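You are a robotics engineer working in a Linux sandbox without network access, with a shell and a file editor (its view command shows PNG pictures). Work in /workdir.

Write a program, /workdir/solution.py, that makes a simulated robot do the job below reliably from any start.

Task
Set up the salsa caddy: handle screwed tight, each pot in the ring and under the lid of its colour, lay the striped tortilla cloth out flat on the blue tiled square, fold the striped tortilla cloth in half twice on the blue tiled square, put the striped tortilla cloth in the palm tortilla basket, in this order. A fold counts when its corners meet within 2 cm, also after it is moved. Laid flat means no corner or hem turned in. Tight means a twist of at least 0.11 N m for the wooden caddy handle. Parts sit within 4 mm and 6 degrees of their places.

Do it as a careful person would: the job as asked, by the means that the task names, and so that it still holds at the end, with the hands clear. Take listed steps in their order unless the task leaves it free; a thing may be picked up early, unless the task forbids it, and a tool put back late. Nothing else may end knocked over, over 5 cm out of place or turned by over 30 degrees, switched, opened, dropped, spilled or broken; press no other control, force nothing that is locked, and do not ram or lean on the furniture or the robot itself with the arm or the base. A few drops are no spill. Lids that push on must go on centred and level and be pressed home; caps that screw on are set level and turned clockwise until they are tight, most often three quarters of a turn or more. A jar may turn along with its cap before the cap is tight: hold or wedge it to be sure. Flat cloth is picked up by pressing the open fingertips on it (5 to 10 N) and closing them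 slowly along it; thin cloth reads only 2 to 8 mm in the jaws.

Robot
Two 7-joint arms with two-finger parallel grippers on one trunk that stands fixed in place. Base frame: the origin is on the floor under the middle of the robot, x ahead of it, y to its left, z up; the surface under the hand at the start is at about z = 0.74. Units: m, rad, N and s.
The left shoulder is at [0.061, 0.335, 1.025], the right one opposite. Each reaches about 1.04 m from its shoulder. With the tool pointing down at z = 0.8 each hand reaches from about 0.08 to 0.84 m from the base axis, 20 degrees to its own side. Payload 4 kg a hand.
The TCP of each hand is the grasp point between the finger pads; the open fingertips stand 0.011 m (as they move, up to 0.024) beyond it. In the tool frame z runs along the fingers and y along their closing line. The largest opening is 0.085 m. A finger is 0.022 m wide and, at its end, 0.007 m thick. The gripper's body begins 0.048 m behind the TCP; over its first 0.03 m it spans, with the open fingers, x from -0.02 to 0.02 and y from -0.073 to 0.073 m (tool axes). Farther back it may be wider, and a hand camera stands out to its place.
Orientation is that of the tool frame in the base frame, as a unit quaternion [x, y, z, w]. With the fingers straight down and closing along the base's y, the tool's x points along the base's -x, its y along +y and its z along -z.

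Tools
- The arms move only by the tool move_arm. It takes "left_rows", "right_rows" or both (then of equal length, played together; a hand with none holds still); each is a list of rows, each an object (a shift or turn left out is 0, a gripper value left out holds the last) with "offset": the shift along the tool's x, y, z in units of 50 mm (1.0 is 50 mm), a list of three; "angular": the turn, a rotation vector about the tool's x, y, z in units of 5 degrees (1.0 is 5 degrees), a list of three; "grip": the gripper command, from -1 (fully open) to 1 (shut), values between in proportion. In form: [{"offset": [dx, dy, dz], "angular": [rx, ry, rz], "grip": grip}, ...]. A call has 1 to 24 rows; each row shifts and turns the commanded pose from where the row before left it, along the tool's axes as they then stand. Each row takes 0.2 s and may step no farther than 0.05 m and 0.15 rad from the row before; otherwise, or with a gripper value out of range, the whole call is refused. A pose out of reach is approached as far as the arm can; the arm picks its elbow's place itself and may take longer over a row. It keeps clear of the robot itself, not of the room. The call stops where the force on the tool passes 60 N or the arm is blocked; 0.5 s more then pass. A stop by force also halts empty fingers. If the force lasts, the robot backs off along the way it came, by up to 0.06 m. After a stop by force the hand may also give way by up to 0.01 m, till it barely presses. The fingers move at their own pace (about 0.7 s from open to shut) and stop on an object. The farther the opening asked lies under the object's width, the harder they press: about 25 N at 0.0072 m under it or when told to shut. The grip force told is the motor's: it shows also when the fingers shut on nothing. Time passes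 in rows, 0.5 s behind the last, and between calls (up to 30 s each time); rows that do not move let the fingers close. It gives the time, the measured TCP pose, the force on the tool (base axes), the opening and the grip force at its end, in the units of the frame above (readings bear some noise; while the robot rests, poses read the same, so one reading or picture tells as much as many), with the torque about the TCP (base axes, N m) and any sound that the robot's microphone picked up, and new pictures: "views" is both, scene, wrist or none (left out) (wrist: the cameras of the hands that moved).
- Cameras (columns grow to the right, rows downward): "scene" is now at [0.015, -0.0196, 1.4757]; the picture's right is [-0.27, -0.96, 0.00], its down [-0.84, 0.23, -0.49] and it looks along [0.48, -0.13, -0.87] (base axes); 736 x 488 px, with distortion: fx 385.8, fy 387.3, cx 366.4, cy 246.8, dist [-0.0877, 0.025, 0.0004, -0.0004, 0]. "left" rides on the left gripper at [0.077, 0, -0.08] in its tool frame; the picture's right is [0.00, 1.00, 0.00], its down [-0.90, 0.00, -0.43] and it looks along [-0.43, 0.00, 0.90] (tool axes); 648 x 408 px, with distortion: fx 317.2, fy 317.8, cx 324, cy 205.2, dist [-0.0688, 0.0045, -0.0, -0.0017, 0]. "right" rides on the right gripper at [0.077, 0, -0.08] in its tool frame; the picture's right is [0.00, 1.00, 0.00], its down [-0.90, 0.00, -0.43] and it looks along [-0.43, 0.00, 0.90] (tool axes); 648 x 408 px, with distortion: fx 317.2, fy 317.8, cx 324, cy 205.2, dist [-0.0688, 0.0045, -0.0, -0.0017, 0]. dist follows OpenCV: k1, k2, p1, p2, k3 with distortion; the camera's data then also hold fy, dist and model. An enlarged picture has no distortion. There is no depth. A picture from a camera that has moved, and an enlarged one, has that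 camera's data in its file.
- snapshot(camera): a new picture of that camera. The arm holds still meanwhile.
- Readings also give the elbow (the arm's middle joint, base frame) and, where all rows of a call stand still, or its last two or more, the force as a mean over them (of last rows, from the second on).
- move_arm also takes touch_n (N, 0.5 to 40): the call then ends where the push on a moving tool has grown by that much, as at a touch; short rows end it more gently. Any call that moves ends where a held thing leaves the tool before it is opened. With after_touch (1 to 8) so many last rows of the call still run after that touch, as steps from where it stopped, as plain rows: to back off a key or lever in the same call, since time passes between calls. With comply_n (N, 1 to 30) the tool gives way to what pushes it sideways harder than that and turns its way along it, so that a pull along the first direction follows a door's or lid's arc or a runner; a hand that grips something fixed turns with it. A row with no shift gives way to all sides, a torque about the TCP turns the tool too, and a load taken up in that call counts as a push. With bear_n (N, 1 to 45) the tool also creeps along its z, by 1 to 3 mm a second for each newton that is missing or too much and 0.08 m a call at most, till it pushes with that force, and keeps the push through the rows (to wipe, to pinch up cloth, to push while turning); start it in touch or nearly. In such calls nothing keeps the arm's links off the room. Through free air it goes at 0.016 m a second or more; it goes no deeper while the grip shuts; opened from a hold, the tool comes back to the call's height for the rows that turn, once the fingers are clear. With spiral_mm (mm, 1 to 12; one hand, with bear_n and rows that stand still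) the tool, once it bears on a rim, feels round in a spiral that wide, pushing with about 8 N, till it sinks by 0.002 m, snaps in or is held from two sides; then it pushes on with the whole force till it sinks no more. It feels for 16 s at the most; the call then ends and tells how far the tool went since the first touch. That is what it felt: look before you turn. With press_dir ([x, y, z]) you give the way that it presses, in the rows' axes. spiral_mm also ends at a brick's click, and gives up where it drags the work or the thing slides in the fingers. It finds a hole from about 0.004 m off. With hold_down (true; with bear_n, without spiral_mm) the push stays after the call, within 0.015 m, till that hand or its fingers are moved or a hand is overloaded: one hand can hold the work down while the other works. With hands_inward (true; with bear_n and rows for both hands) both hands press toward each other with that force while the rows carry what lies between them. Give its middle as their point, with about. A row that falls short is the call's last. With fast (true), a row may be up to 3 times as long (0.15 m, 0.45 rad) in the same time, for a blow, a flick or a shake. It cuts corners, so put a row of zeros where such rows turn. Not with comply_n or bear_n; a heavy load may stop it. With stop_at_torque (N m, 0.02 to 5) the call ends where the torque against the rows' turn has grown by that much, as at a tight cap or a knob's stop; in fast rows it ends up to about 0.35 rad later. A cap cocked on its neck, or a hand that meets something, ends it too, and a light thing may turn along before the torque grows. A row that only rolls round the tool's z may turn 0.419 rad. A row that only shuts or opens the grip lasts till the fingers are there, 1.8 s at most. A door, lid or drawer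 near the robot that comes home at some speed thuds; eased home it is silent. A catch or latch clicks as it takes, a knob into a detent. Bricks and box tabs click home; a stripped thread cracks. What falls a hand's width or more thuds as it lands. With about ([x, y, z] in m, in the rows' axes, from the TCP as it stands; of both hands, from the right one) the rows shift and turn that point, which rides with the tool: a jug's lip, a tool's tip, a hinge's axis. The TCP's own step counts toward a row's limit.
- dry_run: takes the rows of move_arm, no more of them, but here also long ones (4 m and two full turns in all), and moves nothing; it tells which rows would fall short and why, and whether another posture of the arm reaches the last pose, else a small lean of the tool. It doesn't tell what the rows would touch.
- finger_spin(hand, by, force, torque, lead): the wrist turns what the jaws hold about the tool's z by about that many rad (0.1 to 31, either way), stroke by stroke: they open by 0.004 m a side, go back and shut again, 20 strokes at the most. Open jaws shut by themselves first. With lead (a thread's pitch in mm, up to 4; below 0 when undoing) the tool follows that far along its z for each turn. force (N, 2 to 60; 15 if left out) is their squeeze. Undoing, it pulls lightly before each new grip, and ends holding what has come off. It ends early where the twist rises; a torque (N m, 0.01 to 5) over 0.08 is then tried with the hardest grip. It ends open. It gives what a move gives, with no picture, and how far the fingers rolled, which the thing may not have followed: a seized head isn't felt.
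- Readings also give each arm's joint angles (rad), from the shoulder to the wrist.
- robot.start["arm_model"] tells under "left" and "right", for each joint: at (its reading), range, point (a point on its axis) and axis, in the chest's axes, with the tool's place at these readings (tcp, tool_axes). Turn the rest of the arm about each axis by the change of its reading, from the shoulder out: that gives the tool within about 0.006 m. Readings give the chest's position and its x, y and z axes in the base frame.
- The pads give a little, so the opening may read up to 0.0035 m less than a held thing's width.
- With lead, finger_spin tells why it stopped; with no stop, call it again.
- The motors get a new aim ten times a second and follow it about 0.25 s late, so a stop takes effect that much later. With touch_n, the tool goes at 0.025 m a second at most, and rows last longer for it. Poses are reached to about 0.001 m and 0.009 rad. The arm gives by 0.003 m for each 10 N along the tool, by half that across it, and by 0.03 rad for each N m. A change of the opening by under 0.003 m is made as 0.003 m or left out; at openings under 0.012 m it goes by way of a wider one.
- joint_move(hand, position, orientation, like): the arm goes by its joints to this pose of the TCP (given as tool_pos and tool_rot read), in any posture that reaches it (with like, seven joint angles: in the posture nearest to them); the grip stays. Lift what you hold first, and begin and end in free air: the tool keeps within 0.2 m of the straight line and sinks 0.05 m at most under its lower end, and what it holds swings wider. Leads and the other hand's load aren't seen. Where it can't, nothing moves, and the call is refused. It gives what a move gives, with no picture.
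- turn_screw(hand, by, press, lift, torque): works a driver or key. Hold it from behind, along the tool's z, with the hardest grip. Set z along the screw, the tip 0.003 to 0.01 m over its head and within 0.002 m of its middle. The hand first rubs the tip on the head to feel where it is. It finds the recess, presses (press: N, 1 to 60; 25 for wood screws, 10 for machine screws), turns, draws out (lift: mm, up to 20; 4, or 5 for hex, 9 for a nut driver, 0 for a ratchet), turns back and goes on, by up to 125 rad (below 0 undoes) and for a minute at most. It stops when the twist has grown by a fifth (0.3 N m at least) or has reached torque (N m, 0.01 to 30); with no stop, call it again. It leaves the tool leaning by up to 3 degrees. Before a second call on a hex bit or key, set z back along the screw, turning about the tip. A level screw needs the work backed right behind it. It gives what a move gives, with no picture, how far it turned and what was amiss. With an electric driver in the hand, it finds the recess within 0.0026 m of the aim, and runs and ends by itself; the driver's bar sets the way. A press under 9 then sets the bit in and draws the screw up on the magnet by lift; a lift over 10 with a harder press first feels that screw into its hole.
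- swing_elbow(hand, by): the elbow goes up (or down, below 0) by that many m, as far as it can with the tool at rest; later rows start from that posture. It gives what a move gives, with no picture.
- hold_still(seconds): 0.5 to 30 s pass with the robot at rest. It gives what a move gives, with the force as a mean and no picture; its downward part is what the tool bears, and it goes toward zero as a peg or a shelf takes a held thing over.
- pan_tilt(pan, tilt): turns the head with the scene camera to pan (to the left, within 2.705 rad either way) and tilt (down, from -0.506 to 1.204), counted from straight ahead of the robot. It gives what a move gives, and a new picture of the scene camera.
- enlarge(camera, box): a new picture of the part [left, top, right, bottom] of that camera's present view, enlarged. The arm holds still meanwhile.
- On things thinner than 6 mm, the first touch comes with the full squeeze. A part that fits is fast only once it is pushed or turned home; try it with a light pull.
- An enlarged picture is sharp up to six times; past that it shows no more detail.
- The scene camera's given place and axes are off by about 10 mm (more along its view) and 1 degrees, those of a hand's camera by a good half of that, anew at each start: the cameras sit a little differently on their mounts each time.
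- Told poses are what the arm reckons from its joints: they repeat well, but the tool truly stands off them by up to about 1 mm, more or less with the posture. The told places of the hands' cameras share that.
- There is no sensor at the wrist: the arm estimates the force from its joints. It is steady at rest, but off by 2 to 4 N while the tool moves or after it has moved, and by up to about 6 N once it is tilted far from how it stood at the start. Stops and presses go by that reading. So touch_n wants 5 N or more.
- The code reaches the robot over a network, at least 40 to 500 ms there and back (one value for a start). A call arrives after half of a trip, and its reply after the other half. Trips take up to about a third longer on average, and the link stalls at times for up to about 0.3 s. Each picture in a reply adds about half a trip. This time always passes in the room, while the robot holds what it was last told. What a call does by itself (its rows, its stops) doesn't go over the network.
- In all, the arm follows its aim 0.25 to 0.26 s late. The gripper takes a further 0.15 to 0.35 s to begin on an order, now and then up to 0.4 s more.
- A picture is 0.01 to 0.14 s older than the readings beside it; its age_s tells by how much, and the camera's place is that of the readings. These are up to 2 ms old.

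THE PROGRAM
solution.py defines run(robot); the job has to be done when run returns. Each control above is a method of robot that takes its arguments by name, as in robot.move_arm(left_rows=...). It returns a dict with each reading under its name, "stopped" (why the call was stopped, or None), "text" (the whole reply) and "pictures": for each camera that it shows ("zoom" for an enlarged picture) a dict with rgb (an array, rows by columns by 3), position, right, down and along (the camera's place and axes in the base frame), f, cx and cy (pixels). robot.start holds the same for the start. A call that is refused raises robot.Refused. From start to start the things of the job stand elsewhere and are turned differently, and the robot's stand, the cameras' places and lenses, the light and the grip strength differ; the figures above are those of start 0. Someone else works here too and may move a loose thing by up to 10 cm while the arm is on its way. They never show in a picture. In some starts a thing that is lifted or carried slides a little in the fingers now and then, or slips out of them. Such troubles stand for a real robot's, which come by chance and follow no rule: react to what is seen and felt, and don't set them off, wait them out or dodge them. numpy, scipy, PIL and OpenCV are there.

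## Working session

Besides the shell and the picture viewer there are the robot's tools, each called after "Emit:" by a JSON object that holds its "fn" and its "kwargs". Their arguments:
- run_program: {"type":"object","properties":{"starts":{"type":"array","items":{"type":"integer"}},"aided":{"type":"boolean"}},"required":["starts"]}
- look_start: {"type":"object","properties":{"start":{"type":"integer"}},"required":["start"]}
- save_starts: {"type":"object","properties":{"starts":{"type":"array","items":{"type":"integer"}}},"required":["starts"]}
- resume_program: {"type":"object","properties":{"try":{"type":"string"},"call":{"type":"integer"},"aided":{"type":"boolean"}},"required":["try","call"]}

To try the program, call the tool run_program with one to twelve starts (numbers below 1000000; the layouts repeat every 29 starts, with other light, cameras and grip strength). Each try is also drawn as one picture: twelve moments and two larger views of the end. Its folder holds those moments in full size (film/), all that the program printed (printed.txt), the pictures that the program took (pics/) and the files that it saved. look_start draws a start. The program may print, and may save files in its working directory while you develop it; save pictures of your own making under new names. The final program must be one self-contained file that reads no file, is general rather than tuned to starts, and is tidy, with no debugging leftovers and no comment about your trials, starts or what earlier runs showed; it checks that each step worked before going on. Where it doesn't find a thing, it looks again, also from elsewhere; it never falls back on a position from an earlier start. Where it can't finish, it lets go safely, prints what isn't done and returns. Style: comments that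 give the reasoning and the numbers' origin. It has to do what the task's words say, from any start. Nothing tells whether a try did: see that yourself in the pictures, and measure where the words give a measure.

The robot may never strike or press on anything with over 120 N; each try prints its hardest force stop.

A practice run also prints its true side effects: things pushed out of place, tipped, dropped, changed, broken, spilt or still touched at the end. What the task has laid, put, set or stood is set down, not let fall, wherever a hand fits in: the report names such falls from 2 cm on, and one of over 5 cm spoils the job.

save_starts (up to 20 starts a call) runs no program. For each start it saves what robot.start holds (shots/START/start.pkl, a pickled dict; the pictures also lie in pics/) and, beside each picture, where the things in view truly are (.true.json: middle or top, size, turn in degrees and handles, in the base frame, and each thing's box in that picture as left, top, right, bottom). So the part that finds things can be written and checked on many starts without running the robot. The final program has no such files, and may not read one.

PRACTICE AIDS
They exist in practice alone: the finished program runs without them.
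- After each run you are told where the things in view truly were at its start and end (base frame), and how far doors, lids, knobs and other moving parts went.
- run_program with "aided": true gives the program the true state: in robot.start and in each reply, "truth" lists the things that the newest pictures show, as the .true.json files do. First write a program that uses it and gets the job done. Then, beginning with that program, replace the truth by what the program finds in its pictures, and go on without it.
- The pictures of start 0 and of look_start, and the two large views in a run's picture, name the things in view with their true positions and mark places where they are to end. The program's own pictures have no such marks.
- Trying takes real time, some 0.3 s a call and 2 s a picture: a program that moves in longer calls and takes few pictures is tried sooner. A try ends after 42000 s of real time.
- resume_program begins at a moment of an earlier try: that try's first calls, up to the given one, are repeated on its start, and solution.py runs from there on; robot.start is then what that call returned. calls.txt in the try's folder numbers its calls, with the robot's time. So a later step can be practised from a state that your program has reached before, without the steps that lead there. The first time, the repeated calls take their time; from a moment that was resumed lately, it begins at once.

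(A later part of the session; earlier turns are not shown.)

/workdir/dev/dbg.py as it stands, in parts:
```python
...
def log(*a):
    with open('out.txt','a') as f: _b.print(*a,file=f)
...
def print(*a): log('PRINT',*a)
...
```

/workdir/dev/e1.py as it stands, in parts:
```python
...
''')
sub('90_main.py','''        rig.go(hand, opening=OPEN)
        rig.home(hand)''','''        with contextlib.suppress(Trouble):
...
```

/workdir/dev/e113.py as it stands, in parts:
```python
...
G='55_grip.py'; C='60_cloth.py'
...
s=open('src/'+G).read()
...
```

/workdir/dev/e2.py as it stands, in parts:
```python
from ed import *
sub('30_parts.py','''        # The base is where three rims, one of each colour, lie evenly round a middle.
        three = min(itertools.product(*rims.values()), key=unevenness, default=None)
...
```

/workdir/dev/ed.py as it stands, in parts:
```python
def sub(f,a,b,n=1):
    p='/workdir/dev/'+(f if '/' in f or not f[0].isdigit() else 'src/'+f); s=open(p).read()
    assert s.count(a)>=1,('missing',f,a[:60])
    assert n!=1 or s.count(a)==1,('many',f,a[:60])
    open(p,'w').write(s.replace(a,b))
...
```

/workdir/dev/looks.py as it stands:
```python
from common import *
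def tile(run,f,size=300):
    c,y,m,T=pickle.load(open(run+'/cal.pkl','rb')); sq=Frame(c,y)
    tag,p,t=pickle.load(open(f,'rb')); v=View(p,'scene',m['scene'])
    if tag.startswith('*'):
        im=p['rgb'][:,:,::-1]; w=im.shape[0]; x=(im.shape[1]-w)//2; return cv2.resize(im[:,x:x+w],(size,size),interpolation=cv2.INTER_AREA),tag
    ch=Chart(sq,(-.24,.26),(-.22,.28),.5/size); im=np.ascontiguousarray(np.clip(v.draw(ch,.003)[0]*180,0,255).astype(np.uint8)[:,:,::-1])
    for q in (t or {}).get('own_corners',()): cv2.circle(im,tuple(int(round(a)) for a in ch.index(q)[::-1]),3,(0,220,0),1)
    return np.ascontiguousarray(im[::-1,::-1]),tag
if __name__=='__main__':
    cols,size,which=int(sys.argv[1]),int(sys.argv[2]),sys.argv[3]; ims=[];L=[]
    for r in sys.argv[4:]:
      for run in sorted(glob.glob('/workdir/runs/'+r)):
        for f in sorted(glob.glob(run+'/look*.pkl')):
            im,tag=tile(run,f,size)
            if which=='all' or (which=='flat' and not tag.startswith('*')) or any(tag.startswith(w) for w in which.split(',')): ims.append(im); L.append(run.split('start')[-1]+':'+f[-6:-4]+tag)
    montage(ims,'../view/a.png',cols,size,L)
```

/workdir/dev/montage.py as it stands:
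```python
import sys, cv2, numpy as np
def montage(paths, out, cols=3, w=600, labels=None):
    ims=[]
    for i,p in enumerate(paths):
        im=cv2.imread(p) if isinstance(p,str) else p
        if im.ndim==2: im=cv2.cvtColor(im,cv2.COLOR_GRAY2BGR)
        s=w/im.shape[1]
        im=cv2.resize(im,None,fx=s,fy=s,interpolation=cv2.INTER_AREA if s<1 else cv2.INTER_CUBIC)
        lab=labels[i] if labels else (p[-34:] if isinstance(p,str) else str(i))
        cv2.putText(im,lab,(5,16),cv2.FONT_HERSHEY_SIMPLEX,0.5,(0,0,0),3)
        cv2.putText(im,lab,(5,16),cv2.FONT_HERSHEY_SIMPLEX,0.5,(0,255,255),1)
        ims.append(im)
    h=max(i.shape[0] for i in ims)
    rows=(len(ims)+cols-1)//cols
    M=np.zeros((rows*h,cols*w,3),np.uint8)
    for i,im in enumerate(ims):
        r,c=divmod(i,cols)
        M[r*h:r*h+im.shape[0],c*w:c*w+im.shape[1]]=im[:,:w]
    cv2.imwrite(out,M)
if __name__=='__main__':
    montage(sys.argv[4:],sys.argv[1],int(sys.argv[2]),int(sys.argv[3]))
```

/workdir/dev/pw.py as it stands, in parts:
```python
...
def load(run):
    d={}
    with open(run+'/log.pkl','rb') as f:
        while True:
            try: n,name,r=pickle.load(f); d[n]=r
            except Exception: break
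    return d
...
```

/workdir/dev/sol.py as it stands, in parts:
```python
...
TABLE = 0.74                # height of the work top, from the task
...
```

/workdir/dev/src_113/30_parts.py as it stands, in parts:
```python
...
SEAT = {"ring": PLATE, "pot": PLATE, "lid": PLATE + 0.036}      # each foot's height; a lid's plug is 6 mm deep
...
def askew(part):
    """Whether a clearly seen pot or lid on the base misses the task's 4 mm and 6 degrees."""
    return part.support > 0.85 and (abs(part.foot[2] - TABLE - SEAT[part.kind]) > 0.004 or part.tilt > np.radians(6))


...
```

```bash
cd /workdir/runs; cut -c1-130 029_start85/out.txt | head -34; tail -n 12 029_start85/solution.py | cut -c1-200; cut -c1-110 037_start85/out.txt | grep -v snapshot | sed -n '14,45p'
```

```text
  #1 move_arm t=447.3 real=512  r[7] p=[0.5709, -0.2773, 0.7853] F=[0.0, -2.2, 2.4] Mz=-0.25 o=0.0569 g=19.9 q7=0.714 e=[0.408, -0
  #2 enlarge right
NOTE 1 16
  #3 move_arm t=450.7 real=542  r[8] p=[0.5699, -0.2771, 0.7871] F=[-1.5, -1.1, -0.2] Mz=-0.16 o=0.0569 g=19.5 q7=0.707 e=[0.4001,
  #4 enlarge right
NOTE 2 14
  #5 move_arm t=453.8 real=555  r[7] p=[0.5678, -0.2772, 0.7892] F=[1.0, -0.2, 0.0] Mz=-0.2 o=0.0569 g=20.2 q7=0.7 e=[0.3929, -0.3
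  #6 enlarge right
NOTE 3 12
  #7 move_arm t=457.1 real=568  r[8] p=[0.5665, -0.2765, 0.7902] F=[0.2, -0.6, -1.2] Mz=-0.21 o=0.0569 g=19.7 q7=0.691 e=[0.3839, 
  #8 enlarge right
NOTE 4 10
  #9 move_arm t=460.3 real=582  r[7] p=[0.5652, -0.2777, 0.791] F=[1.1, 0.6, -1.0] Mz=-0.18 o=0.0569 g=19.4 q7=0.688 e=[0.3791, -0
  #10 enlarge right
NOTE 5 8
  #11 move_arm t=463.8 real=598  r[9] p=[0.5641, -0.2776, 0.7927] F=[-0.9, -0.5, -1.1] Mz=-0.01 o=0.0569 g=19.3 q7=0.677 e=[0.37, 
  #12 enlarge right
NOTE 6 6
  #13 move_arm t=467.0 real=617  r[7] p=[0.5621, -0.2767, 0.7939] F=[1.3, -1.1, -1.8] Mz=-0.06 o=0.0569 g=19.6 q7=0.675 e=[0.363, 
  #14 enlarge right
NOTE 7 4
  #15 move_arm t=470.1 real=637  r[7] p=[0.5602, -0.2774, 0.7939] F=[1.3, -1.3, -2.7] Mz=-0.24 o=0.0569 g=19.9 q7=0.66 e=[0.3559, 
  #16 enlarge right
NOTE 8 2
  #17 move_arm t=473.4 real=644  r[8] p=[0.5596, -0.278, 0.7961] F=[1.0, 0.0, -2.4] Mz=-0.27 o=0.0569 g=19.6 q7=0.651 e=[0.348, -0
  #18 enlarge right
NOTE 9 1
  #19 move_arm t=479.0 real=655  r[16] p=[0.5595, -0.2771, 0.8263] F=[-0.4, 0.6, -0.8] Mz=-0.2 o=0.0569 g=19.1 q7=0.66 e=[0.3329, 
  #20 enlarge right
def peek(rig):
    if PEEK: [rig.snap(h) for h in HANDS]

def run(robot):
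    rig=Rig(robot); h='right'
    pos,rot=rig.pos(h),rig.rot(h); yaw,lean=yaw_and_lean(rot)
    foot=pos+.04*rot[:,2]
    for k in range(1,10):
        r=pointing_down(yaw,lean*(1-k/9))
        rig.go(h,(foot+.009*k/9*UP-.04*r[:,2],r),.008)
        rig.call('enlarge',camera=h,box=[224,190,424,360]); log('NOTE',k,TRUTH['white cream pot']['tilt'])
    rig.go(h,rig.shifted(h,.03*UP),.01); rig.call('enlarge',camera=h,box=[224,190,424,360])
  #21 move_arm t=483.5 real=47  r[3] p=[0.5316, -0.3233, 0.9553] F=[-0.2, 0.5, -0.3] Mz=-0.21 o=0.0851 g=0.0 q
NOTE closer white pot s0.99 t18/18 e[-0.3 -1.1 -0. ] white pot s0.98 t18/18 e[-0.6 -1.  -0.4]
  #23 move_arm t=486.9 real=51  r[7] p=[0.4268, -0.0352, 0.9611] F=[3.0, -1.1, 0.5] Mz=-0.25 o=0.0851 g=0.1 q7
  #25 move_arm t=489.4 real=53  r[3] p=[0.3452, 0.0106, 0.9521] F=[-1.7, 1.4, 1.2] Mz=-0.28 o=0.0851 g=0.1 q7=
  #27 move_arm t=491.7 real=56  r[3] p=[0.3453, -0.0813, 0.9507] F=[0.0, 1.2, 0.3] Mz=-0.41 o=0.0851 g=0.0 q7=
NOTE closer white lid s0.97 t10/13 e[ 0.8 -0.4  0.9] white lid s1.00 t9/13 e[ 0.2 -0.5  2. ]
  #29 move_arm t=493.7 real=58  r[1] p=[0.3465, -0.0814, 0.9801] F=[0.8, -0.3, -0.8] Mz=-0.24 o=0.0851 g=0.1 q
  #30 joint_move t=499.4 real=63 {'hand': 'right'} r[0] p=[0.4604, -0.4, 1.05] F=[0.4, 0.9, -2.0] Mz=-0.23 o=0
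  #31 move_arm t=503.0 real=66  r[12] p=[0.4226, -0.0452, 0.8317] F=[-0.1, 1.3, -2.3] Mz=-0.14 o=0.0851 g=0.1 
NOTE stands white lid s0.97 t9/13 e[ 0.2 -0.5  2. ] 1.0 0.0005
  #33 move_arm t=506.4 real=69  r[4] p=[0.4249, -0.0507, 0.8057] F=[-0.4, 0.4, 0.2] Mz=-0.13 o=0.0364 g=0.1 q7
  #34 move_arm t=508.4 real=71 {'touch_n': 8} r[5] p=[0.4244, -0.0527, 0.7857] F=[1.1, -0.4, -0.8] Mz=-0.23 o=
  #35 move_arm t=510.6 real=73  r[4] p=[0.4243, -0.0525, 0.786] F=[1.1, -0.3, -0.7] Mz=-0.23 o=0.0176 g=19.6 q
  #36 move_arm t=513.8 real=77  r[11] p=[0.4242, -0.0596, 0.8069] F=[0.1, -0.9, -0.7] Mz=-0.41 o=0.0176 g=19.6
  #37 move_arm t=519.6 real=87  r[24] p=[0.5398, -0.2627, 0.8495] F=[-0.2, -0.6, -1.9] Mz=-0.09 o=0.0176 g=19.
  #38 move_arm t=522.0 real=90  r[7] p=[0.5789, -0.2776, 0.8498] F=[0.3, 1.0, -0.7] Mz=-0.35 o=0.0176 g=19.9 q
  #39 move_arm t=525.8 real=95  r[13] p=[0.5895, -0.2766, 0.8374] F=[-1.4, -0.8, -0.2] Mz=-0.17 o=0.0176 g=19.
  #40 enlarge right
  #41 move_arm t=529.6 real=142 {'touch_n': 5} r[9] p=[0.5857, -0.2763, 0.8207] F=[1.0, -1.4, -1.0] Mz=-0.3 o=
touch True
  #42 enlarge right
  #43 move_arm t=531.9 real=173  r[1] p=[0.5862, -0.2761, 0.8214] F=[1.2, -1.4, 0.1] Mz=-0.32 o=0.0364 g=0.1 q
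  #44 move_arm t=533.7 real=183  r[4] p=[0.5978, -0.2766, 0.8598] F=[-2.0, -0.8, -0.1] Mz=-0.3 o=0.0364 g=0.1 
  #45 enlarge right
POT {'name': 'white cream pot', 'centre': [0.567, -0.276, 0.766], 'size': [0.057, 0.056, 0.042], 'yaw': 142.0,
  #46 move_arm t=538.4 real=189  r[10] p=[0.5867, -0.2769, 0.8268] F=[-1.4, -1.3, -1.3] Mz=-0.28 o=0.0851 g=0.
NOTE stands white pot s0.99 t18/18 e[-0.6 -1.  -0.4] 0.392 0.0009
  #48 move_arm t=541.4 real=198  r[4] p=[0.5786, -0.2774, 0.8026] F=[0.1, -2.2, -0.8] Mz=-0.28 o=0.0724 g=0.1 
  #49 move_arm t=543.2 real=222 {'touch_n': 8} r[4] p=[0.5728, -0.2769, 0.7831] F=[0.2, 0.2, -1.3] Mz=-0.3 o=0
  #50 move_arm t=546.0 real=257  r[4] p=[0.5727, -0.2765, 0.784] F=[-0.6, 0.0, 1.3] Mz=-0.34 o=0.0583 g=19.5 q
  #51 move_arm t=551.5 real=461  r[19] p=[0.5599, -0.2766, 0.8048] F=[1.5, 0.2, -0.8] Mz=-0.11 o=0.0583 g=20.0
  #52 move_arm t=558.0 real=642  r[24] p=[0.6095, -0.0281, 0.828] F=[0.8, -0.2, -1.8] Mz=-0.23 o=0.0583 g=19.9
```

```bash
cd /workdir/dev; cat > fin.py <<'E'
import sys,glob,pickle,numpy as np
N=[('red salsa pot','red pot lid'),('green salsa pot','green pot lid'),('white cream pot','white pot lid')]
for g in sys.argv[1:]:
  for run in sorted(glob.glob('/workdir/runs/'+g)):
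    T={}
    try:
      with open(run+'/log.pkl','rb') as f:
        while 1:
            n,nm,x=pickle.load(f)
            for t in x.get('truth') or []: T[t['name']]=t
    except Exception: pass
    if not T: continue
    o=[]
    for p,l in N:
        d=(np.array(T[l]['centre'])-T[p]['centre'])*1e3
        o.append('%.0f/%d %.0f,%.0f/%d'%(T[p]['centre'][2]*1e3-779,T[p]['tilt'],np.hypot(*d[:2]),d[2]-30,T[l]['tilt']))
    print(run[14:],' | '.join(o),T['wooden caddy handle']['centre'][2])
E
timeout 300 python3 fin.py '104*' '105*'; sed -n '130,147p;160,162p' ../runs/105_start213/out.txt | cut -c1-250; grep "NOTE layout" ../runs/105_start213/out.txt | tail -n 5 | cut -c1-250;  timeout 100 python3 cz.py 105:213 green_pot_lid $(awk '/seat green lid/{f=1} f&&/snapshot right/{n++; if(n>=2&&n<=6) printf "%s%s",(n>2?",":""),substr($1,2)}' ../runs/105_start213/out.txt)
```

```text
104_start198 -14/14 178,-32/0 | -12/24 95,-34/0 | -10/0 176,-36/0 0.825
104_start199 0/0 0,0/0 | 0/0 1,0/0 | 0/0 2,0/0 0.82
104_start200 0/0 1,0/0 | 0/0 2,0/0 | 0/0 1,0/0 0.82
104_start201 0/0 2,0/0 | 0/0 1,0/0 | 0/0 6,9/63 0.82
104_start202 0/0 0,0/0 | 0/0 1,0/0 | 0/0 7,5/18 0.82
104_start203 0/0 0,0/0 | 0/0 2,0/0 | 0/0 1,0/0 0.82
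104_start204 0/0 1,0/0 | 0/0 2,0/0 | 0/0 1,0/0 0.82
104_start205 0/0 1,0/0 | 0/0 2,0/0 | 0/0 0,0/0 0.82
104_start206 0/0 1,0/0 | 0/0 2,0/0 | 0/0 1,0/0 0.82
104_start207 0/0 1,0/0 | 0/0 1,0/0 | 0/0 0,0/0 0.82
104_start217 0/0 1,0/0 | 0/0 0,0/0 | 0/0 1,0/0 0.82
104_start219 0/0 2,0/0 | 0/0 1,0/0 | 0/0 1,0/0 0.82
105_start208 0/0 2,0/0 | 0/0 0,0/0 | 0/0 0,0/0 0.82
105_start209 0/0 1,0/0 | 0/0 1,0/0 | 0/0 1,0/0 0.82
105_start210 0/0 2,0/0 | 0/0 0,0/0 | 0/0 1,0/0 0.82
105_start211 0/0 1,0/0 | 0/0 2,0/0 | 0/0 1,0/0 0.82
105_start212 0/0 1,0/0 | 0/0 0,0/0 | 0/0 1,0/0 0.82
105_start213 0/0 0,0/0 | 0/0 4,4/9 | 0/0 0,0/0 0.82
105_start214 0/0 1,0/0 | 0/0 1,0/0 | 0/0 2,0/0 0.82
105_start227 0/0 0,0/0 | 0/0 0,0/0 | 0/0 1,0/0 0.82
105_start230 0/0 1,0/0 | 0/0 1,0/0 | 0/0 0,0/0 0.82
105_start231 0/0 1,0/0 | 0/0 1,0/0 | 0/0 1,0/0 0.82
105_start259 0/0 1,0/0 | 0/0 1,0/0 | 0/0 1,0/0 0.82
105_start260 0/0 1,0/0 | 0/0 0,0/0 | 0/0 2,0/0 0.82
  #118 move_arm t=373.3 real=464  r[3] p=[0.2696, -0.5551, 0.8323] F=[0.0, -0.4, -1.0] Mz=-0.1 o=0.0851 g=0.0 q7=-1.843 e=[0.2038, -0.411, 1.4118]  
  #119 snapshot right
NOTE stands green lid s0.99 t1/0 e[-1.3 -0.3 -0.7] 0.7217 0.0017
  #120 move_arm t=376.2 real=467  r[4] p=[0.2705, -0.5545, 0.807] F=[-0.4, -0.4, -0.1] Mz=0.05 o=0.0365 g=0.0 q7=-1.785 e=[0.2202, -0.4292, 1.401]  
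  #121 move_arm t=377.9 real=469 {'touch_n': 8} r[4] p=[0.2702, -0.5547, 0.7874] F=[-0.2, 0.1, -0.6] Mz=-0.03 o=0.0365 g=0.1 q7=-1.726 e=[0.2309, -0.4489, 1.3901]  
  #122 move_arm t=380.5 real=473  r[4] p=[0.2699, -0.5544, 0.7872] F=[0.0, 0.0, -0.8] Mz=-0.03 o=0.0179 g=30.7 q7=-1.724 e=[0.2309, -0.4489, 1.3901]  
  #123 move_arm t=382.2 real=476  r[4] p=[0.2702, -0.5544, 0.8073] F=[0.7, -1.1, -2.9] Mz=-0.08 o=0.0179 g=30.9 q7=-1.775 e=[0.2198, -0.4281, 1.4012]  
  #124 move_arm t=388.0 real=485  r[24] p=[0.4708, -0.4269, 0.8556] F=[-0.6, 0.1, -1.4] Mz=0.05 o=0.0176 g=30.9 q7=-2.096 e=[0.2699, -0.3339, 1.3899]  
  #125 move_arm t=390.2 real=489  r[7] p=[0.5077, -0.3989, 0.8564] F=[-1.5, -0.6, -0.6] Mz=-0.08 o=0.0176 g=31.0 q7=-2.098 e=[0.287, -0.322, 1.3791]  
  #126 snapshot right
NOTE base 23 24
  #127 move_arm t=391.8 real=492 {'touch_n': 8} r[1] p=[0.5093, -0.3993, 0.8517] F=[-1.4, -0.1, 0.5] Mz=-0.02 o=0.0176 g=31.5 q7=-2.098 e=[0.2921, -0.3221, 1.3761]  
  #128 move_arm t=394.2 real=497 {'touch_n': 6} r[8] p=[0.5099, -0.4001, 0.8368] F=[0.1, -1.3, 1.1] Mz=-0.03 o=0.0176 g=30.4 q7=-2.082 e=[0.301, -0.3239, 1.37] stopped in row 8 (right hand): the force on the tool changed by as much as was asked; the 
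NOTE seat green lid (0, 0) 0.0029
  #129 move_arm t=395.8 real=499  r[1] p=[0.5095, -0.3998, 0.8361] F=[0.0, -0.9, -0.2] Mz=-0.08 o=0.0365 g=0.1 q7=-2.082 e=[0.301, -0.3239, 1.37]  
  #130 move_arm t=397.8 real=501  r[6] p=[0.5097, -0.399, 0.9408] F=[0.0, 0.8, -2.2] Mz=-0.12 o=0.0365 g=0.1 q7=-2.15 e=[0.2469, -0.318, 1.4021]  
  #131 move_arm t=402.6 real=506  r[20] p=[0.2789, -0.1713, 0.972] F=[0.5, -0.1, -1.1] Mz=-0.04 o=0.0848 g=0.0 q7=-0.925 e=[0.019, -0.3611, 1.442]  
  #132 snapshot right
  #144 move_arm t=427.9 real=536  r[9] p=[0.3903, -0.488, 0.8327] F=[-0.9, -1.1, -1.2] Mz=0.0 o=0.0848 g=0.0 q7=-0.169 e=[0.2361, -0.3981, 1.4012]  
  #145 snapshot right
NOTE stands white pot s0.87 t0/0 e[ 0.  -0.2 -0.3] 0.7737 0.0006
NOTE layout stud [1.  1.2] 0.77 | green lid s0.81 t7/9 e[-0.4 -0.2 -0.1] | 0.94 H 0.84 loose rl1.00 rp0.97 wl0.99 wp0.87
NOTE layout stud [1.1 1.3] 0.81 | green lid s0.78 t8/9 e[-0.4 -0.1  0.1] | white pot s0.98 t0/0 e[ 0.3 -0.1  0. ] H 0.90 loose rl1.00 rp0.99 wl0.99
NOTE layout stud [1.1 1. ] 0.79 | green lid s0.80 t8/9 e[-0.4 -0.2 -0.2] | white lid s1.00 t2/0 e[ 0.8 -0.6  1.3] H 0.83 loose rl1.00 rp0.96
NOTE layout stud [1.3 0.9] red pot s0.86 t0/0 e[ 0.1 -0.2 -0.4] | green lid s0.80 t7/9 e[-0.5 -0.2 -0.1] | white lid s1.00 t2/0 e[ 0.6 -0.7  1.1] H 0.84 loose rl1.00
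NOTE layout stud [1.2 1. ] red lid s0.79 t1/0 e[-0.1  0.   1.2] | green lid s0.78 t8/9 e[-0.4 -0.2  0.3] | white lid s1.00 t2/0 e[ 0.6 -0.3  1.6] H 0.89 loose
```

View /workdir/view/a.png

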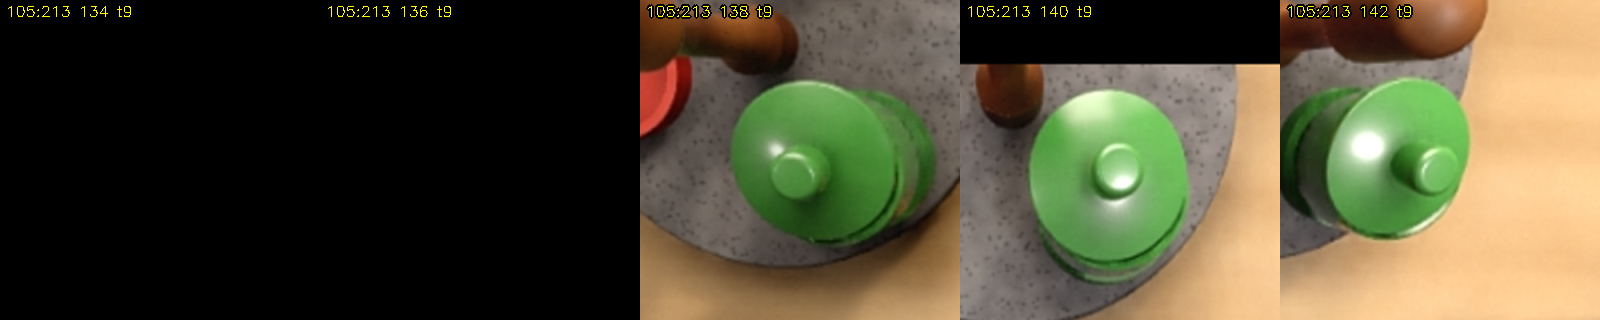

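```bash
cd /workdir/runs; python3 - <<'E'
import glob,re,numpy as np
R=[];G=[]
for f in glob.glob('0[6-9]*/out.txt')+glob.glob('10[45]*/out.txt'):
    for l in open(f):
        if l.startswith('NOTE layout'):
            for m in re.finditer(r'(\w+) (lid|pot) s([\d.]+) t(\d+)/(\d+) e\[(.*?)\]',l):
                R.append((f[:12],m[1],m[2],float(m[3]),int(m[4]),int(m[5]),float(m[6].split()[2])))
        m=re.match(r'NOTE seat (\w+) (lid|pot) (.*) (\S+)$',l.strip())
        if m: G.append((m[2],float(m[4])*1e3,m[3],f[:12]))
for k in('lid','pot'):
    A=[r for r in R if r[2]==k and r[5]<2]; print(k,len(A),'support pct',np.percentile([r[3] for r in A],[1,5,25,50]))
    for r in A:
        if r[4]>=5 or abs(r[6])>3.5: print('   ',*r)
    print(' true bad',[r[0][4:]+' %s %.2f %d/%d'%(r[1],*r[3:6]) for r in R if r[2]==k and r[5]>=2])
    g=np.array([x[1] for x in G if x[0]==k]); print(np.histogram(g,np.arange(-3,8,.5))[0]); print([x[1:] for x in G if x[0]==k and x[1]>2.1])
E
```

```text
lid 524 support pct [0.6123 0.74   0.81   0.89  ]
    066_start99/ green lid 0.93 5 0 0.9
    066_start99/ green lid 1.0 6 0 3.0
    066_start99/ green lid 0.91 7 0 1.2
    066_start99/ green lid 0.94 5 0 1.0
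    093_start186 green lid 1.0 5 0 1.5
    104_start205 green lid 0.74 6 0 -0.7
    104_start205 green lid 0.78 5 0 -0.6
    104_start205 green lid 0.76 5 0 -0.6
 true bad ['start201 white 0.67 5/63', 'start202 white 0.82 13/13', 'start202 white 0.88 11/13', 'start202 white 0.69 20/18', 'start213 green 0.81 7/9', 'start213 green 0.78 8/9', 'start213 green 0.80 8/9', 'start213 green 0.80 7/9', 'start213 green 0.78 8/9']
[ 0  0  3  9 20 13 32 37 32  8  6  9 13 22 17  6  0  5  4  0  0]
[(2.8, '(0, 0)', '093_start187'), (2.6, '(0, 0)', '066_start87/'), (2.6, '(0, 0)', '066_start98/'), (2.7, '(0, 0)', '066_start88/'), (4.5, '(0, 0)', '079_start183'), (4.4, '[0.0018 0.    ]', '079_start183'), (4.7, '[0.0009 0.0016]', '079_start183'), (4.7, '[-0.0009  0.0016]', '079_start183'), (4.7, '[-0.0018  0.    ]', '079_start183'), (4.7, '[-0.0009 -0.0016]', '079_start183'), (4.5, '[ 0.0009 -0.0016]', '079_start183'), (3.8, '(0, 0)', '093_start189'), (4.0, '[0.0018 0.    ]', '093_start189'), (4.2, '[0.0009 0.0016]', '093_start189'), (3.8, '[-0.0009  0.0016]', '093_start189'), (3.9, '[-0.0018  0.    ]', '093_start189'), (3.8, '[-0.0009 -0.0016]', '093_start189'), (3.6, '[ 0.0009 -0.0016]', '093_start189'), (3.8, '(0, 0)', '066_start99/'), (3.7, '[0.0018 0.    ]', '066_start99/'), (8.1, '[0.0009 0.0016]', '066_start99/'), (6.2, '[-0.0009  0.0016]', '066_start99/'), (6.0, '[-0.0018  0.    ]', '066_start99/'), (3.5, '[-0.0009 -0.0016]', '066_start99/'), (3.3, '[ 0.0009 -0.0016]', '066_start99/'), (2.5, '(0, 0)', '066_start99/'), (2.3, '(0, 0)', '066_start91/'), (2.5, '(0, 0)', '066_start91/'), (4.3, '(0, 0)', '079_start175'), (4.2, '[0.0018 0.    ]', '079_start175'), (4.1000000000000005, '[0.0009 0.0016]', '079_start175'), (4.3, '[-0.0009  0.0016]', '079_start175'), (4.0, '[-0.0018  0.    ]',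 '079_start175'), (4.1000000000000005, '[-0.0009 -0.0016]', '079_start175'), (4.2, '[ 0.0009 -0.0016]', '079_start175'), (3.5, '(0, 0)', '079_start180'), (3.4, '[0.0018 0.    ]', '079_start180'), (3.5, '[0.0009 0.0016]', '079_start180'), (3.6, '[-0.0009  0.0016]', '079_start180'), (3.6, '[-0.0018  0.    ]', '079_start180'), (3.3, '[-0.0009 -0.0016]', '079_start180'), (3.4, '[ 0.0009 -0.0016]', '079_start180'), (2.2, '(0, 0)', '079_start180'), (2.7, '(0, 0)', '104_start204'), (2.8, '(0, 0)', '105_start209'), (3.7, '(0, 0)', '105_start209'), (3.6, '[0.0018 0.    ]', '105_start209'), (3.6, '[0.0009 0.0016]', '105_start209'), (3.6, '[-0.0009  0.0016]', '105_start209'), (3.6, '[-0.0018  0.    ]', '105_start209'), (3.7, '[-0.0009 -0.0016]', '105_start209'), (3.5, '[ 0.0009 -0.0016]', '105_start209'), (5.8999999999999995, '(0, 0)', '105_start209'), (5.8, '[0.0018 0.    ]', '105_start209'), (6.0, '[0.0009 0.0016]', '105_start209'), (6.0, '[-0.0009  0.0016]', '105_start209'), (5.8, '[-0.0018  0.    ]', '105_start209'), (5.8999999999999995, '[-0.0009 -0.0016]', '105_start209'), (5.8, '[ 0.0009 -0.0016]', '105_start209'), (4.1000000000000005, '(0, 0)', '104_start206'), (4.2, '[0.0018 0.    ]', '104_start206'), (4.1000000000000005, '[0.0009 0.0016]', '104_start206'), (4.1000000000000005, '[-0.0009  0.0016]', '104_start206'), (4.3, '[-0.0018  0.    ]', '104_start206'), (4.1000000000000005, '[-0.0009 -0.0016]', '104_start206'), (4.2, '[ 0.0009 -0.0016]', '104_start206'), (3.3, '(0, 0)', '104_start217'), (3.3, '[0.0018 0.    ]', '104_start217'), (3.5, '[0.0009 0.0016]', '104_start217'), (3.5, '[-0.0009  0.0016]', '104_start217'), (3.6, '[-0.0018  0.    ]', '104_start217'), (9.299999999999999, '[-0.0009 -0.0016]', '104_start217'), (9.4, '[ 0.0009 -0.0016]', '104_start217'), (3.4, '(0, 0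)', '104_start217'), (3.4, '[0.0018 0.    ]', '104_start217'), (3.4, '[0.0009 0.0016]', '104_start217'), (3.3, '[-0.0009  0.0016]', '104_start217'), (3.3, '[-0.0018  0.    ]', '104_start217'), (3.4, '[-0.0009 -0.0016]', '104_start217'), (3.3, '[ 0.0009 -0.0016]', '104_start217'), (2.9, '(0, 0)', '105_start213'), (2.4, '(0, 0)', '105_start213')]
pot 196 support pct [0.7   0.785 0.86  0.91 ]
    093_start195 white pot 0.8 3 0 3.7
    093_start195 white pot 0.8 4 0 4.0
    066_start90/ green pot 0.74 3 0 6.1
    066_start90/ green pot 0.7 4 0 4.8
    079_start182 white pot 0.73 5 0 -0.5
    104_start203 red pot 0.7 3 0 4.0
    104_start203 red pot 0.72 4 0 3.6
 true bad ['start90/ white 0.87 8/8', 'start90/ white 0.87 8/8', 'start227 green 0.82 32/37', 'start227 green 0.70 30/37']
[ 0  1  9 22 44 36 31 16  2  6  2  0  0  0  0  7  0  0  0  0  0]
[(2.4, '(0, 0)', '066_start106'), (4.7, '(0, 0)', '093_start189'), (4.5, '[0.0018 0.    ]', '093_start189'), (4.7, '[0.0009 0.0016]', '093_start189'), (4.5, '[-0.0009  0.0016]', '093_start189'), (4.8, '[-0.0018  0.    ]', '093_start189'), (4.6, '[-0.0009 -0.0016]', '093_start189'), (4.8, '[ 0.0009 -0.0016]', '093_start189')]
```

```bash
cd /workdir/dev; python3 - <<'E'
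from ed import sub,between
sub('30_parts.py','''    """Whether a clearly seen pot or lid on the base misses the task's 4 mm and 6 degrees."""
    return part.support > 0.85 and (abs(part.foot[2] - TABLE - SEAT[part.kind]) > 0.004 or part.tilt > np.radians(6))''','''    """Whether a pot or lid on the base misses the task's 6 degrees or 4 mm. Its height is only that
    sure if nearly all its outline is seen."""
    return (part.support > 0.7 and part.tilt > np.radians(6)
            or part.support > 0.85 and abs(part.foot[2] - TABLE - SEAT[part.kind]) > 0.004)''')
sub('90_main.py','tries=4','tries=5')
E
cat seq.py full.py pe.py; timeout 100 python3 seq.py '104*' | cut -c1-420; timeout 100 python3 seq.py '105*' | cut -c1-420
```

```text
import sys,glob,re
for r in sys.argv[1:]:
  for run in sorted(glob.glob('/workdir/runs/'+r),key=lambda p:(p.split('_start')[0],int(p.split('start')[-1]))):
    o=[]
    for l in open(run+'/out.txt'):
        w=l.split()
        if l.startswith('NOTE look'): o.append('\n   ' [:0]+'| %s:%s'%(w[2],w[4] if w[3]=='open' else '-'))
        elif l.startswith('NOTE hold'): o.append('H%.1f%s'%(float(w[2]),'+' if float(w[-2])>0 else '-'))
        elif l.startswith('NOTE stretched'): o.append('s%s%d'%(w[2][0],float(w[3])*1e3))
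        elif l.startswith('NOTE trail'): o.append('T')
        elif l.startswith('NOTE smooth'): o.append('S')
        elif l.startswith('NOTE act'): o.append(' '.join(w[2:]))
        elif l.startswith('NOTE DONE'): o.append('DONE')
        elif l.startswith('PRINT') or re.match(r'^\w*\.?\w*(Error|Trouble|Slipped)',l) or l.startswith(('Trouble','Slipped')): o.append('['+l.strip().replace('PRINT ','').replace('flatten: ','')[:60]+']')
    print(run.split('/')[-1],' '.join(o))
_run=run; _fw=find_workplace
def find_workplace(rig):
    sq=_fw(rig); keep('cal',(sq.centre,sq.yaw,rig.mounts,TRUTH)); return sq
_cj=ClothJob.__init__
def _dcj(self,*a):
    log('NOTE act CADDY@%d'%self_clock(a[0]))
    for n in ['stone caddy base',*NAME.values()]:
        if n in TRUTH: log('CEND',n,TRUTH[n]['centre'],TRUTH[n]['tilt'],TRUTH[n]['foot_top_z'])
    _cj(self,*a)
def self_clock(rig): return rig.state['clock']
ClothJob.__init__=_dcj
class Enough(Exception): pass
_lk=ClothJob.look; LIMIT=90
def _dlk(self):
    if _k[0]>=LIMIT: raise Enough()
    return _lk(self)
ClothJob.look=_dlk; ROUNDS=30
def run(robot):
    try: _run(robot); log('NOTE DONE')
    except Exception: log(_tb.format_exc())
    if TRUTH: o=own(); log('NOTE act END %.0f'%(1e3*np.linalg.norm(o[:,None]-o,axis=2).max()))
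PEEK=True; REAL=5400
104_start198 [mount_handle: the green pot was not seen] [mount_handle: the green pot was not seen] [mount_handle: the green pot was not seen] [mount_handle: the green pot was not seen] [Not done: handle, red pot, green pot, white pot, red lid, gr] DONE END 162
104_start199 CADDY@630 | 1:- | 2:0.31 H0.7- sT206 | 3:0.91 H1.5+ | 4:0.98 S4:14 | 5:0.99 fold_first | 6:0.50 fold_second | 7:0.26 put_awayx | 8:0.26 put_away | 9:0.26 [cloth: the cloth is not seen folded in the basket] | 10:0.05 | 11:0.39 H1.0- sT140 | 12:0.74 H1.4+ sT213 | 13:0.98 S1:21 | 14:0.98 H1.5+ | 15:0.98 fold_first | 16:0.50 fold_second | 17:0.28 [cloth: the corners do not meet after a fold] | 18:0.28 H0.6+ 
104_start200 CADDY@659 | 1:- | 2:0.28 H0.4+ H0.4+ H0.4- sF230 | 3:0.43 H0.8+ sF230 | 4:0.93 S2:21 | 5:0.96 S0:15 | 6:0.97 S1:15 | 7:0.98 fold_first | 8:0.50 [cloth: the corners do not meet after a fold] | 9:0.50 H1.5- | 10:0.44 H1.1- | 11:0.47 H1.2- | 12:0.96 S2:23x S4:14 | 13:0.98 fold_first | 14:0.50 fold_second | 15:0.26 put_awayx | 16:0.26 put_away | 17:0.25 DONE END 33
104_start201 CADDY@588 | 1:- | 2:0.38 H0.6- sT137 | 3:0.70 H1.4+ sF230 | 4:0.95 S1:18 | 5:0.97 S4:14x S4:14 | 6:0.98 fold_first | 7:0.50 fold_second | 8:0.27 [cloth: the corners do not meet after a fold] | 9:0.27 H1.0- sT80 | 10:0.49 H1.3+ | 11:0.43 H1.4- | 12:0.45 H1.3- | 13:0.47 H1.0- | 14:0.49 H1.4+ sF226 | 15:0.83 S2:59x S0:55 [a pose was out of reach] | 16:0.83 S2:59x S3:17x S4:14 | 17:0.83 S2:46x S3:16x H1.4+ H
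104_start202 [place: the white lid is not seen in its place] CADDY@735 | 1:0.05 | 2:0.27 H0.5+ H0.5+ H0.4- sT138 | 3:0.37 H1.0+ sT210 | 4:0.73 H1.5- sT212 | 5:0.95 S3:39 | 6:0.98 fold_first | 7:0.50 fold_second | 8:0.26 put_away | 9:0.25 DONE END 51
104_start203 [place: stopped in row 9 (right hand): the held thing left th] CADDY@637 | 1:- | 2:0.28 H0.3- sT202 | 3:0.57 H1.0+ sT206 | 4:0.76 H1.1+ sT206 | 5:0.84 S1:57 | 6:0.90 S0:29 | 7:0.96 S4:14 | 8:0.96 fold_first | 9:0.48 fold_second | 10:0.26 [cloth: the corners do not meet after a fold] | 11:0.26 H0.9- sT86 | 12:0.33 H1.0+ sT165 | 13:0.42 H0.6+ sT148 | 14:0.47 H0.6+ sT178 | 15:0.48 H0.9+ sT195 | 16:0.45 H0.8
104_start204 [place: the green lid is no longer where it was seen] CADDY@666 | 1:0.02 | 2:0.29 H0.6- sT108 | 3:0.45 H1.1+ sF229 | 4:0.76 H1.1- | 5:0.91 H1.4+ | 6:0.97 H1.4+ | 7:0.98 H1.5+ | 8:0.98 H1.4+ | 9:0.98 H1.4+ | 10:0.94 S0:42x S2:28 | 11:0.94 S0:38 | 12:0.94 S3:14 | 13:0.97 S1:15 | 14:0.98 S4:14 | 15:0.98 fold_first | 16:0.51 fold_second | 17:0.26 [cloth: the cloth slipped out of the fingers] | 18:0.20 H0.3+ 
104_start205 CADDY@551 | 1:- | 2:0.27 H0.3+ sT171 | 3:0.69 H1.2- sT211 | 4:0.95 S3:20 | 5:0.96 S2:24 | 6:0.97 S0:16 | 7:0.98 S4:14 | 8:0.99 fold_first | 9:0.49 [cloth: the corners do not meet after a fold] | 10:0.49 H1.2- | 11:0.97 S2:21 | 12:0.98 S0:14 | 13:0.98 fold_first | 14:0.50 fold_second | 15:0.26 put_away | 16:0.29 [cloth: the cloth is not seen folded in the basket] | 17:0.07 | 18:0.37 H0.6- sT115 | 19:0.57 
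104_start206 [mount_handle: the red lid was not seen] [place: the white lid did not go into its seat] CADDY@774 | 1:- | 2:0.33 H0.7- sF230 | 3:0.41 H0.8+ sT174 | 4:0.82 S1:74 | 5:0.88 S2:23 | 6:0.90 S0:27 | 7:0.93 S4:14 | 8:0.95 H1.5+ | 9:0.97 H1.5+ | 10:0.98 S1:23 | 11:0.99 S2:14 | 12:0.99 H1.5+ | 13:1.00 S0:15 | 14:1.00 S1:15 | 15:1.00 H1.5+ | 16:0.99 S1:14 | 17:1.00 H1.4+ | 18:0.97 S2:19 | 19:0.98 S4:14 | 20:1.00 
104_start207 CADDY@597 | 1:- | 2:0.32 H0.6+ sT180 | 3:0.57 H1.1- sT178 | 4:0.87 S2:41x S1:36 | 5:0.95 S2:24x S3:22 | 6:0.98 S4:14 | 7:0.99 fold_first | 8:0.50 fold_second | 9:0.31 [cloth: the corners do not meet after a fold] | 10:0.31 H0.5- sT177 | 11:0.41 H0.7+ sF231 | 12:0.41 H0.8- sT179 | 13:0.86 S0:51 | 14:0.91 S2:33x S1:24 | 15:0.96 S2:24 | 16:0.96 S3:16 | 17:0.98 fold_first | 18:0.48 [cloth: the corners do not
104_start217 [place: the white lid did not go into its seat] [place: the red lid did not go into its seat] CADDY@870 | 1:0.02 | 2:0.26 H0.3+ sT159 | 3:0.44 H0.8- sT103 | 4:0.63 H1.4+ | 5:0.97 S1:26 | 6:0.97 S2:20 | 7:0.98 S0:17 | 8:0.99 S4:14 | 9:0.94 H1.4+ | 10:0.98 S0:15 | 11:0.99 S4:14 | 12:0.99 fold_first | 13:0.50 fold_second | 14:0.26 put_away | 15:0.27 [cloth: the cloth is not seen folded in the basket] | 16:0
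104_start219 CADDY@601 | 1:- | 2:0.38 H0.5- sT112 | 3:0.56 H0.9+ sT138 | 4:0.81 H1.4+ | 5:0.98 S0:17 | 6:0.99 fold_first | 7:0.50 fold_second | 8:0.27 [cloth: the corners do not meet after a fold] | 9:0.27 H0.5+ sT83 | 10:0.30 H0.5- sF229 | 11:0.45 H1.4+ sF228 | 12:0.96 S1:23 | 13:0.98 fold_first | 14:0.50 fold_second | 15:0.26 put_away | 16:0.27 [cloth: the cloth is not seen folded in the basket] | 17:0.09 | 18:0.39
105_start208 CADDY@656 | 1:0.03 | 2:0.24 H0.5- sF230 | 3:0.42 H1.2+ sT175 | 4:0.66 H1.2- sT177 | 5:0.90 S1:46 | 6:0.90 S3:31 | 7:0.92 S0:19 | 8:0.94 S2:17 | 9:0.94 S4:14 | 10:0.95 H1.5+ | 11:0.91 S2:38 | 12:0.94 S0:25 | 13:0.93 S4:14 | 14:0.98 fold_first | 15:0.53 [cloth: the corners do not meet after a fold] | 16:0.52 H1.5- | 17:0.49 H1.2+ [a pinch got no cloth] | 18:0.49 H0.9- | 19:0.45 H0.9+ | 20:0.51 H1.2- | 21:0
105_start209 [place: the red lid did not go into its seat] [place: the red lid did not go into its seat] CADDY@729 | 1:- | 2:0.29 H0.4+ [a pinch got no cloth] | 3:0.27 H0.4- sT211 | 4:0.85 S2:56x S1:34 | 5:0.85 S2:56x S3:26 | 6:0.96 S0:24 | 7:0.96 S2:18 | 8:0.98 fold_first | 9:0.50 fold_second | 10:0.28 [cloth: the corners do not meet after a fold] | 11:0.28 H0.5+ sT124 | 12:0.27 H0.5- [a pinch got no cloth] | 13:0.2
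105_start210 CADDY@667 | 1:- | 2:0.27 H0.6- sT125 | 3:0.32 H0.6+ sT184 | 4:0.69 H0.9- sT146 | 5:0.80 S1:74 | 6:0.82 S3:39 | 7:0.82 S0:15 | 8:0.83 S4:14 | 9:0.79 H1.5- | 10:0.82 S2:69 | 11:0.91 S3:23 | 12:0.95 S0:18 | 13:0.97 S4:14 | 14:0.98 fold_first | 15:0.50 fold_second | 16:0.26 put_away | 17:0.26 DONE END 8
105_start211 CADDY@657 | 1:0.05 | 2:0.27 H0.3- sT205 | 3:0.43 H1.0- | 4:0.92 S0:27 | 5:0.96 S2:15 | 6:0.96 fold_first | 7:0.50 fold_second | 8:0.27 [cloth: the corners do not meet after a fold] | 9:0.27 H1.0+ sT82 | 10:0.26 H0.7- H0.3+ [a pinch got no cloth] | 11:0.26 H0.5+ sT117 | 12:0.62 H0.8- sT161 | 13:0.73 H1.5+ | 14:0.95 H1.5+ | 15:0.98 fold_first | 16:0.50 fold_second | 17:0.26 [cloth: the corners do not meet 
105_start212 CADDY@527 | 1:0.03 | 2:0.25 H0.3+ sT152 | 3:0.38 H1.0- sT139 | 4:0.68 H1.5+ | 5:0.95 S2:20 | 6:0.97 I3:10 | 7:0.93 S3:17x S1:16 | 8:0.96 fold_first | 9:0.50 fold_second | 10:0.27 [cloth: the corners do not meet after a fold] | 11:0.27 H0.7- sT89 | 12:0.50 H1.2+ | 13:0.45 H1.4- [a pinch got no cloth] | 14:0.44 H1.3+ | 15:0.50 H1.7- sF230 | 16:0.45 H1.5+ sF230 | 17:0.78 S1:68 | 18:0.87 S0:38 | 19:0.89 S2:3
105_start213 CADDY@656 | 1:- | 2:0.35 H0.6- sT171 | 3:0.78 H0.8+ sT211 | 4:0.72 H1.4- | 5:0.96 S0:25 | 6:0.98 S2:14x fold_first | 7:0.50 fold_second | 8:0.26 [cloth: the corners do not meet after a fold] | 9:0.26 H0.6+ sT102 | 10:0.22 H0.4- sT94 | 11:0.29 H0.6+ sT83 | 12:0.48 H1.2+ | 13:0.55 H1.0- sT182 | 14:0.89 H1.4+ | 15:0.94 S0:28x S1:15 | 16:0.97 S4:14 | 17:0.99 fold_first | 18:0.51 fold_second | 19:0.26 [cloth:
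105_start214 CADDY@554 | 1:- | 2:0.29 H0.7- sT78 | 3:0.68 H1.4- | 4:0.76 H1.5+ | 5:0.79 S1:74 | 6:0.91 S2:30 | 7:0.96 S4:14 | 8:0.98 fold_first | 9:0.50 fold_second | 10:0.26 put_away | 11:0.25 DONE END 9
105_start227 [place: the green pot was not seen] [place: stopped in row 4 (right hand): the force on the tool ] [place: the red lid is no longer where it was seen] CADDY@769 | 1:- | 2:0.29 H0.4+ sF230 | 3:0.52 H1.3- sF231 | 4:0.81 S0:58 | 5:0.86 S3:44 | 6:0.93 S1:25x S2:24 | 7:0.95 S1:18 | 8:0.96 I1:19 | 9:0.91 H1.5+ | 10:0.95 S2:22 | 11:0.98 S0:18x S4:14 | 12:0.99 I0:9 | 13:0.92 S0:26x S3:17 | 14:0.97 S1:16 | 15:0.9
105_start230 [place: the white lid is no longer where it was seen] CADDY@623 | 1:- | 2:0.42 H0.4- sT213 | 3:0.73 H1.1- sT162 | 4:0.81 S1:70 | 5:0.83 S0:36 | 6:0.86 S3:40 | 7:0.87 S2:22x S4:14 | 8:0.85 S2:20x H1.5+ [a pinch got no cloth] | 9:0.83 S1:65x S3:40 | 10:0.85 S1:65x S2:43x H1.5+ H1.0+ sT204 | 11:0.99 fold_first | 12:0.50 fold_second | 13:0.26 put_away | 14:0.29 [cloth: the cloth is not seen folded in the bas
105_start231 CADDY@683 | 1:0.05 | 2:0.23 H0.2- H0.2+ H0.2+ H0.2+ H0.2+ H0.2- H0.2+ T | 3:0.30 H0.6- sF231 | 4:0.43 H0.8+ sT209 | 5:0.82 S1:69 | 6:0.84 S3:27 | 7:0.86 S2:32 | 8:0.91 S0:27 | 9:0.95 H1.5+ | 10:0.99 fold_first | 11:0.51 [cloth: the corners do not meet after a fold] | 12:0.51 H1.5- | 13:0.99 fold_first | 14:0.52 [cloth: the corners do not meet after a fold] | 15:0.52 H1.2- | 16:0.53 H1.4- | 17:0.90 S0:43 
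105_start259 CADDY@575 | 1:- | 2:0.29 H0.4+ [the cloth slipped out of the fingers] | 3:0.34 H0.3+ sF230 | 4:0.45 H0.9- sT115 | 5:0.68 H1.5+ | 6:0.93 S1:35 | 7:0.94 S0:24 | 8:0.94 S2:18x S4:14 | 9:0.97 I1:18 [cloth: stopped in row 6 (right hand): the arm was blocked; t] | 10:0.34 H0.7- sF230 | 11:0.32 H0.5+ sT189 | 12:0.35 H0.9- | 13:0.46 H0.6+ sT173 | 14:0.66 H1.1+ [a pinch got no cloth] | 15:0.67 H1.1- sT196 | 16:0.
105_start260 CADDY@610 | 1:0.05 | 2:0.24 H0.2- sT106 | 3:0.24 H0.4+ sT150 | 4:0.84 S0:69 | 5:0.80 S1:41 | 6:0.86 S3:31 | 7:0.89 S4:14 | 8:0.85 H1.5+ | 9:0.84 S1:46 | 10:0.94 S0:22 | 11:0.95 S4:14 | 12:0.98 fold_first | 13:0.49 [cloth: the corners do not meet after a fold] | 14:0.49 H1.3- | 15:0.50 H1.3- | 16:0.52 H1.1- | 17:0.57 H1.3- | 18:0.59 H1.2- | 19:0.61 H1.1- | 20:0.97 S3:15 | 21:0.97 S4:14 | 22:0.98 fold_firs
```

```bash
cd /workdir/dev; timeout 100 python3 seq.py '105_start231' | cut -c380-1400; cat ll.py | head -30
```

```text
52 H1.2- | 16:0.53 H1.4- | 17:0.90 S0:43 | 18:0.94 S2:30 | 19:0.98 I3:10 | 20:0.14 [there is no room for a hand at the cloth] | 21:0.14 [there is no room for a hand at the cloth] | 22:0.14 [there is no room for a hand at the cloth] | 23:0.14 [there is no room for a hand at the cloth] | 24:0.14 [there is no room for a hand at the cloth] | 25:0.14 [there is no room for a hand at the cloth] | 26:0.14 [there is no room for a hand at the cloth] | 27:0.14 | 28:0.37 H0.6+ sT149 | 29:0.61 H1.4- sT214 | 30:0.90 S2:44 | 31:0.89 S0:30 | 32:0.92 S4:14 | 33:0.94 H1.2+ | 34:0.99 I0:10 | 35:0.68 H1.6+ | 36:0.96 I1:13 | 37:0.30 H0.5- [a pinch got no cloth] | 38:0.33 H0.6+ [TimeoutError] END 255
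import sys,re,numpy as np
for a in sys.argv[1:]:
    r,s,ks=a.split(':'); ks=set(ks.split(','))
    for l in open(f'/workdir/runs/{r}_start{s}/out.txt'):
        if l.startswith('NOTE look') and l.split()[2] in ks:
            m=re.search(r'([\d.]+) (\[\[.*\]\])',l); c=np.array(eval(m.group(2)))
            q=c[[np.argmax(c[:,:2]@d) for d in ((1,1),(-1,1),(-1,-1),(1,-1))]]
            print(s,re.sub(r'\. *',' ',l[10:m.start()]).replace('0 9','.9').replace('0 8','.8'),'|',m.group(1),np.linalg.norm((q-np.roll(q,-1,0))[:,:2],axis=1).round().astype(int),q.tolist())
```

```bash
cd /workdir/dev; cat lq.py | head -20; timeout 100 python3 lq.py 3 500 105:231:19,20,27; python3 ll.py 105:231:20,27
```

```text
"""lq.py COLS SIZE run:start:look ... : close crops round the cloth"""
from looks import *
cols,size=int(sys.argv[1]),int(sys.argv[2]); ims=[];L=[]
for a in sys.argv[3:]:
    R,s,ks=a.split(':'); run=glob.glob(f'/workdir/runs/{R}_start{s}')[0]
    c,y,m,T=pickle.load(open(run+'/cal.pkl','rb')); sq=Frame(c,y)
    for k in ks.split(','):
        if not os.path.exists(f'{run}/look{int(k):02d}.pkl'): continue
        tag,p,t=pickle.load(open(f'{run}/look{int(k):02d}.pkl','rb'))
        cam='left' if tag=='*' else 'scene'
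        r=.105 if t['lies_open']<.32 else .19
        v=View(p,cam,m[cam]); ch=Chart(Frame(t['centre'],y),(-r,r),(-r,r),2*r/size)
        im=np.ascontiguousarray(np.clip(v.draw(ch,.008 if tag=='*' else .004)[0]*170,0,255).astype(np.uint8)[:size,:size,::-1][::-1,::-1])
        px=lambda q:tuple(size-1-int(round(a)) for a in ch.index(q)[::-1])
        for i,q in enumerate(t['own_corners']):
            col=(255,0,0); cv2.circle(im,px(q),2,col,1)
        ims.append(im); L.append(f"{R}:{s}:{k}")
montage(ims,'../view/a.png',cols,size,L)
231 20 open 0 14 str 0 45 sides [166 57 200 72 ] blunt [0 3 9 0 ]  | 0.35 [221 172 104 195] [[326, -142, 24], [108, -105, 1], [147, -273, 28], [241, -318, 34]]
231 27 open 0 14 str 0 45 sides [166 55 199 72 ] blunt [0 3 6 0 ]  | 0.35 [221 172 104 195] [[326, -142, 24], [108, -105, 1], [147, -273, 28], [241, -318, 34]]
```

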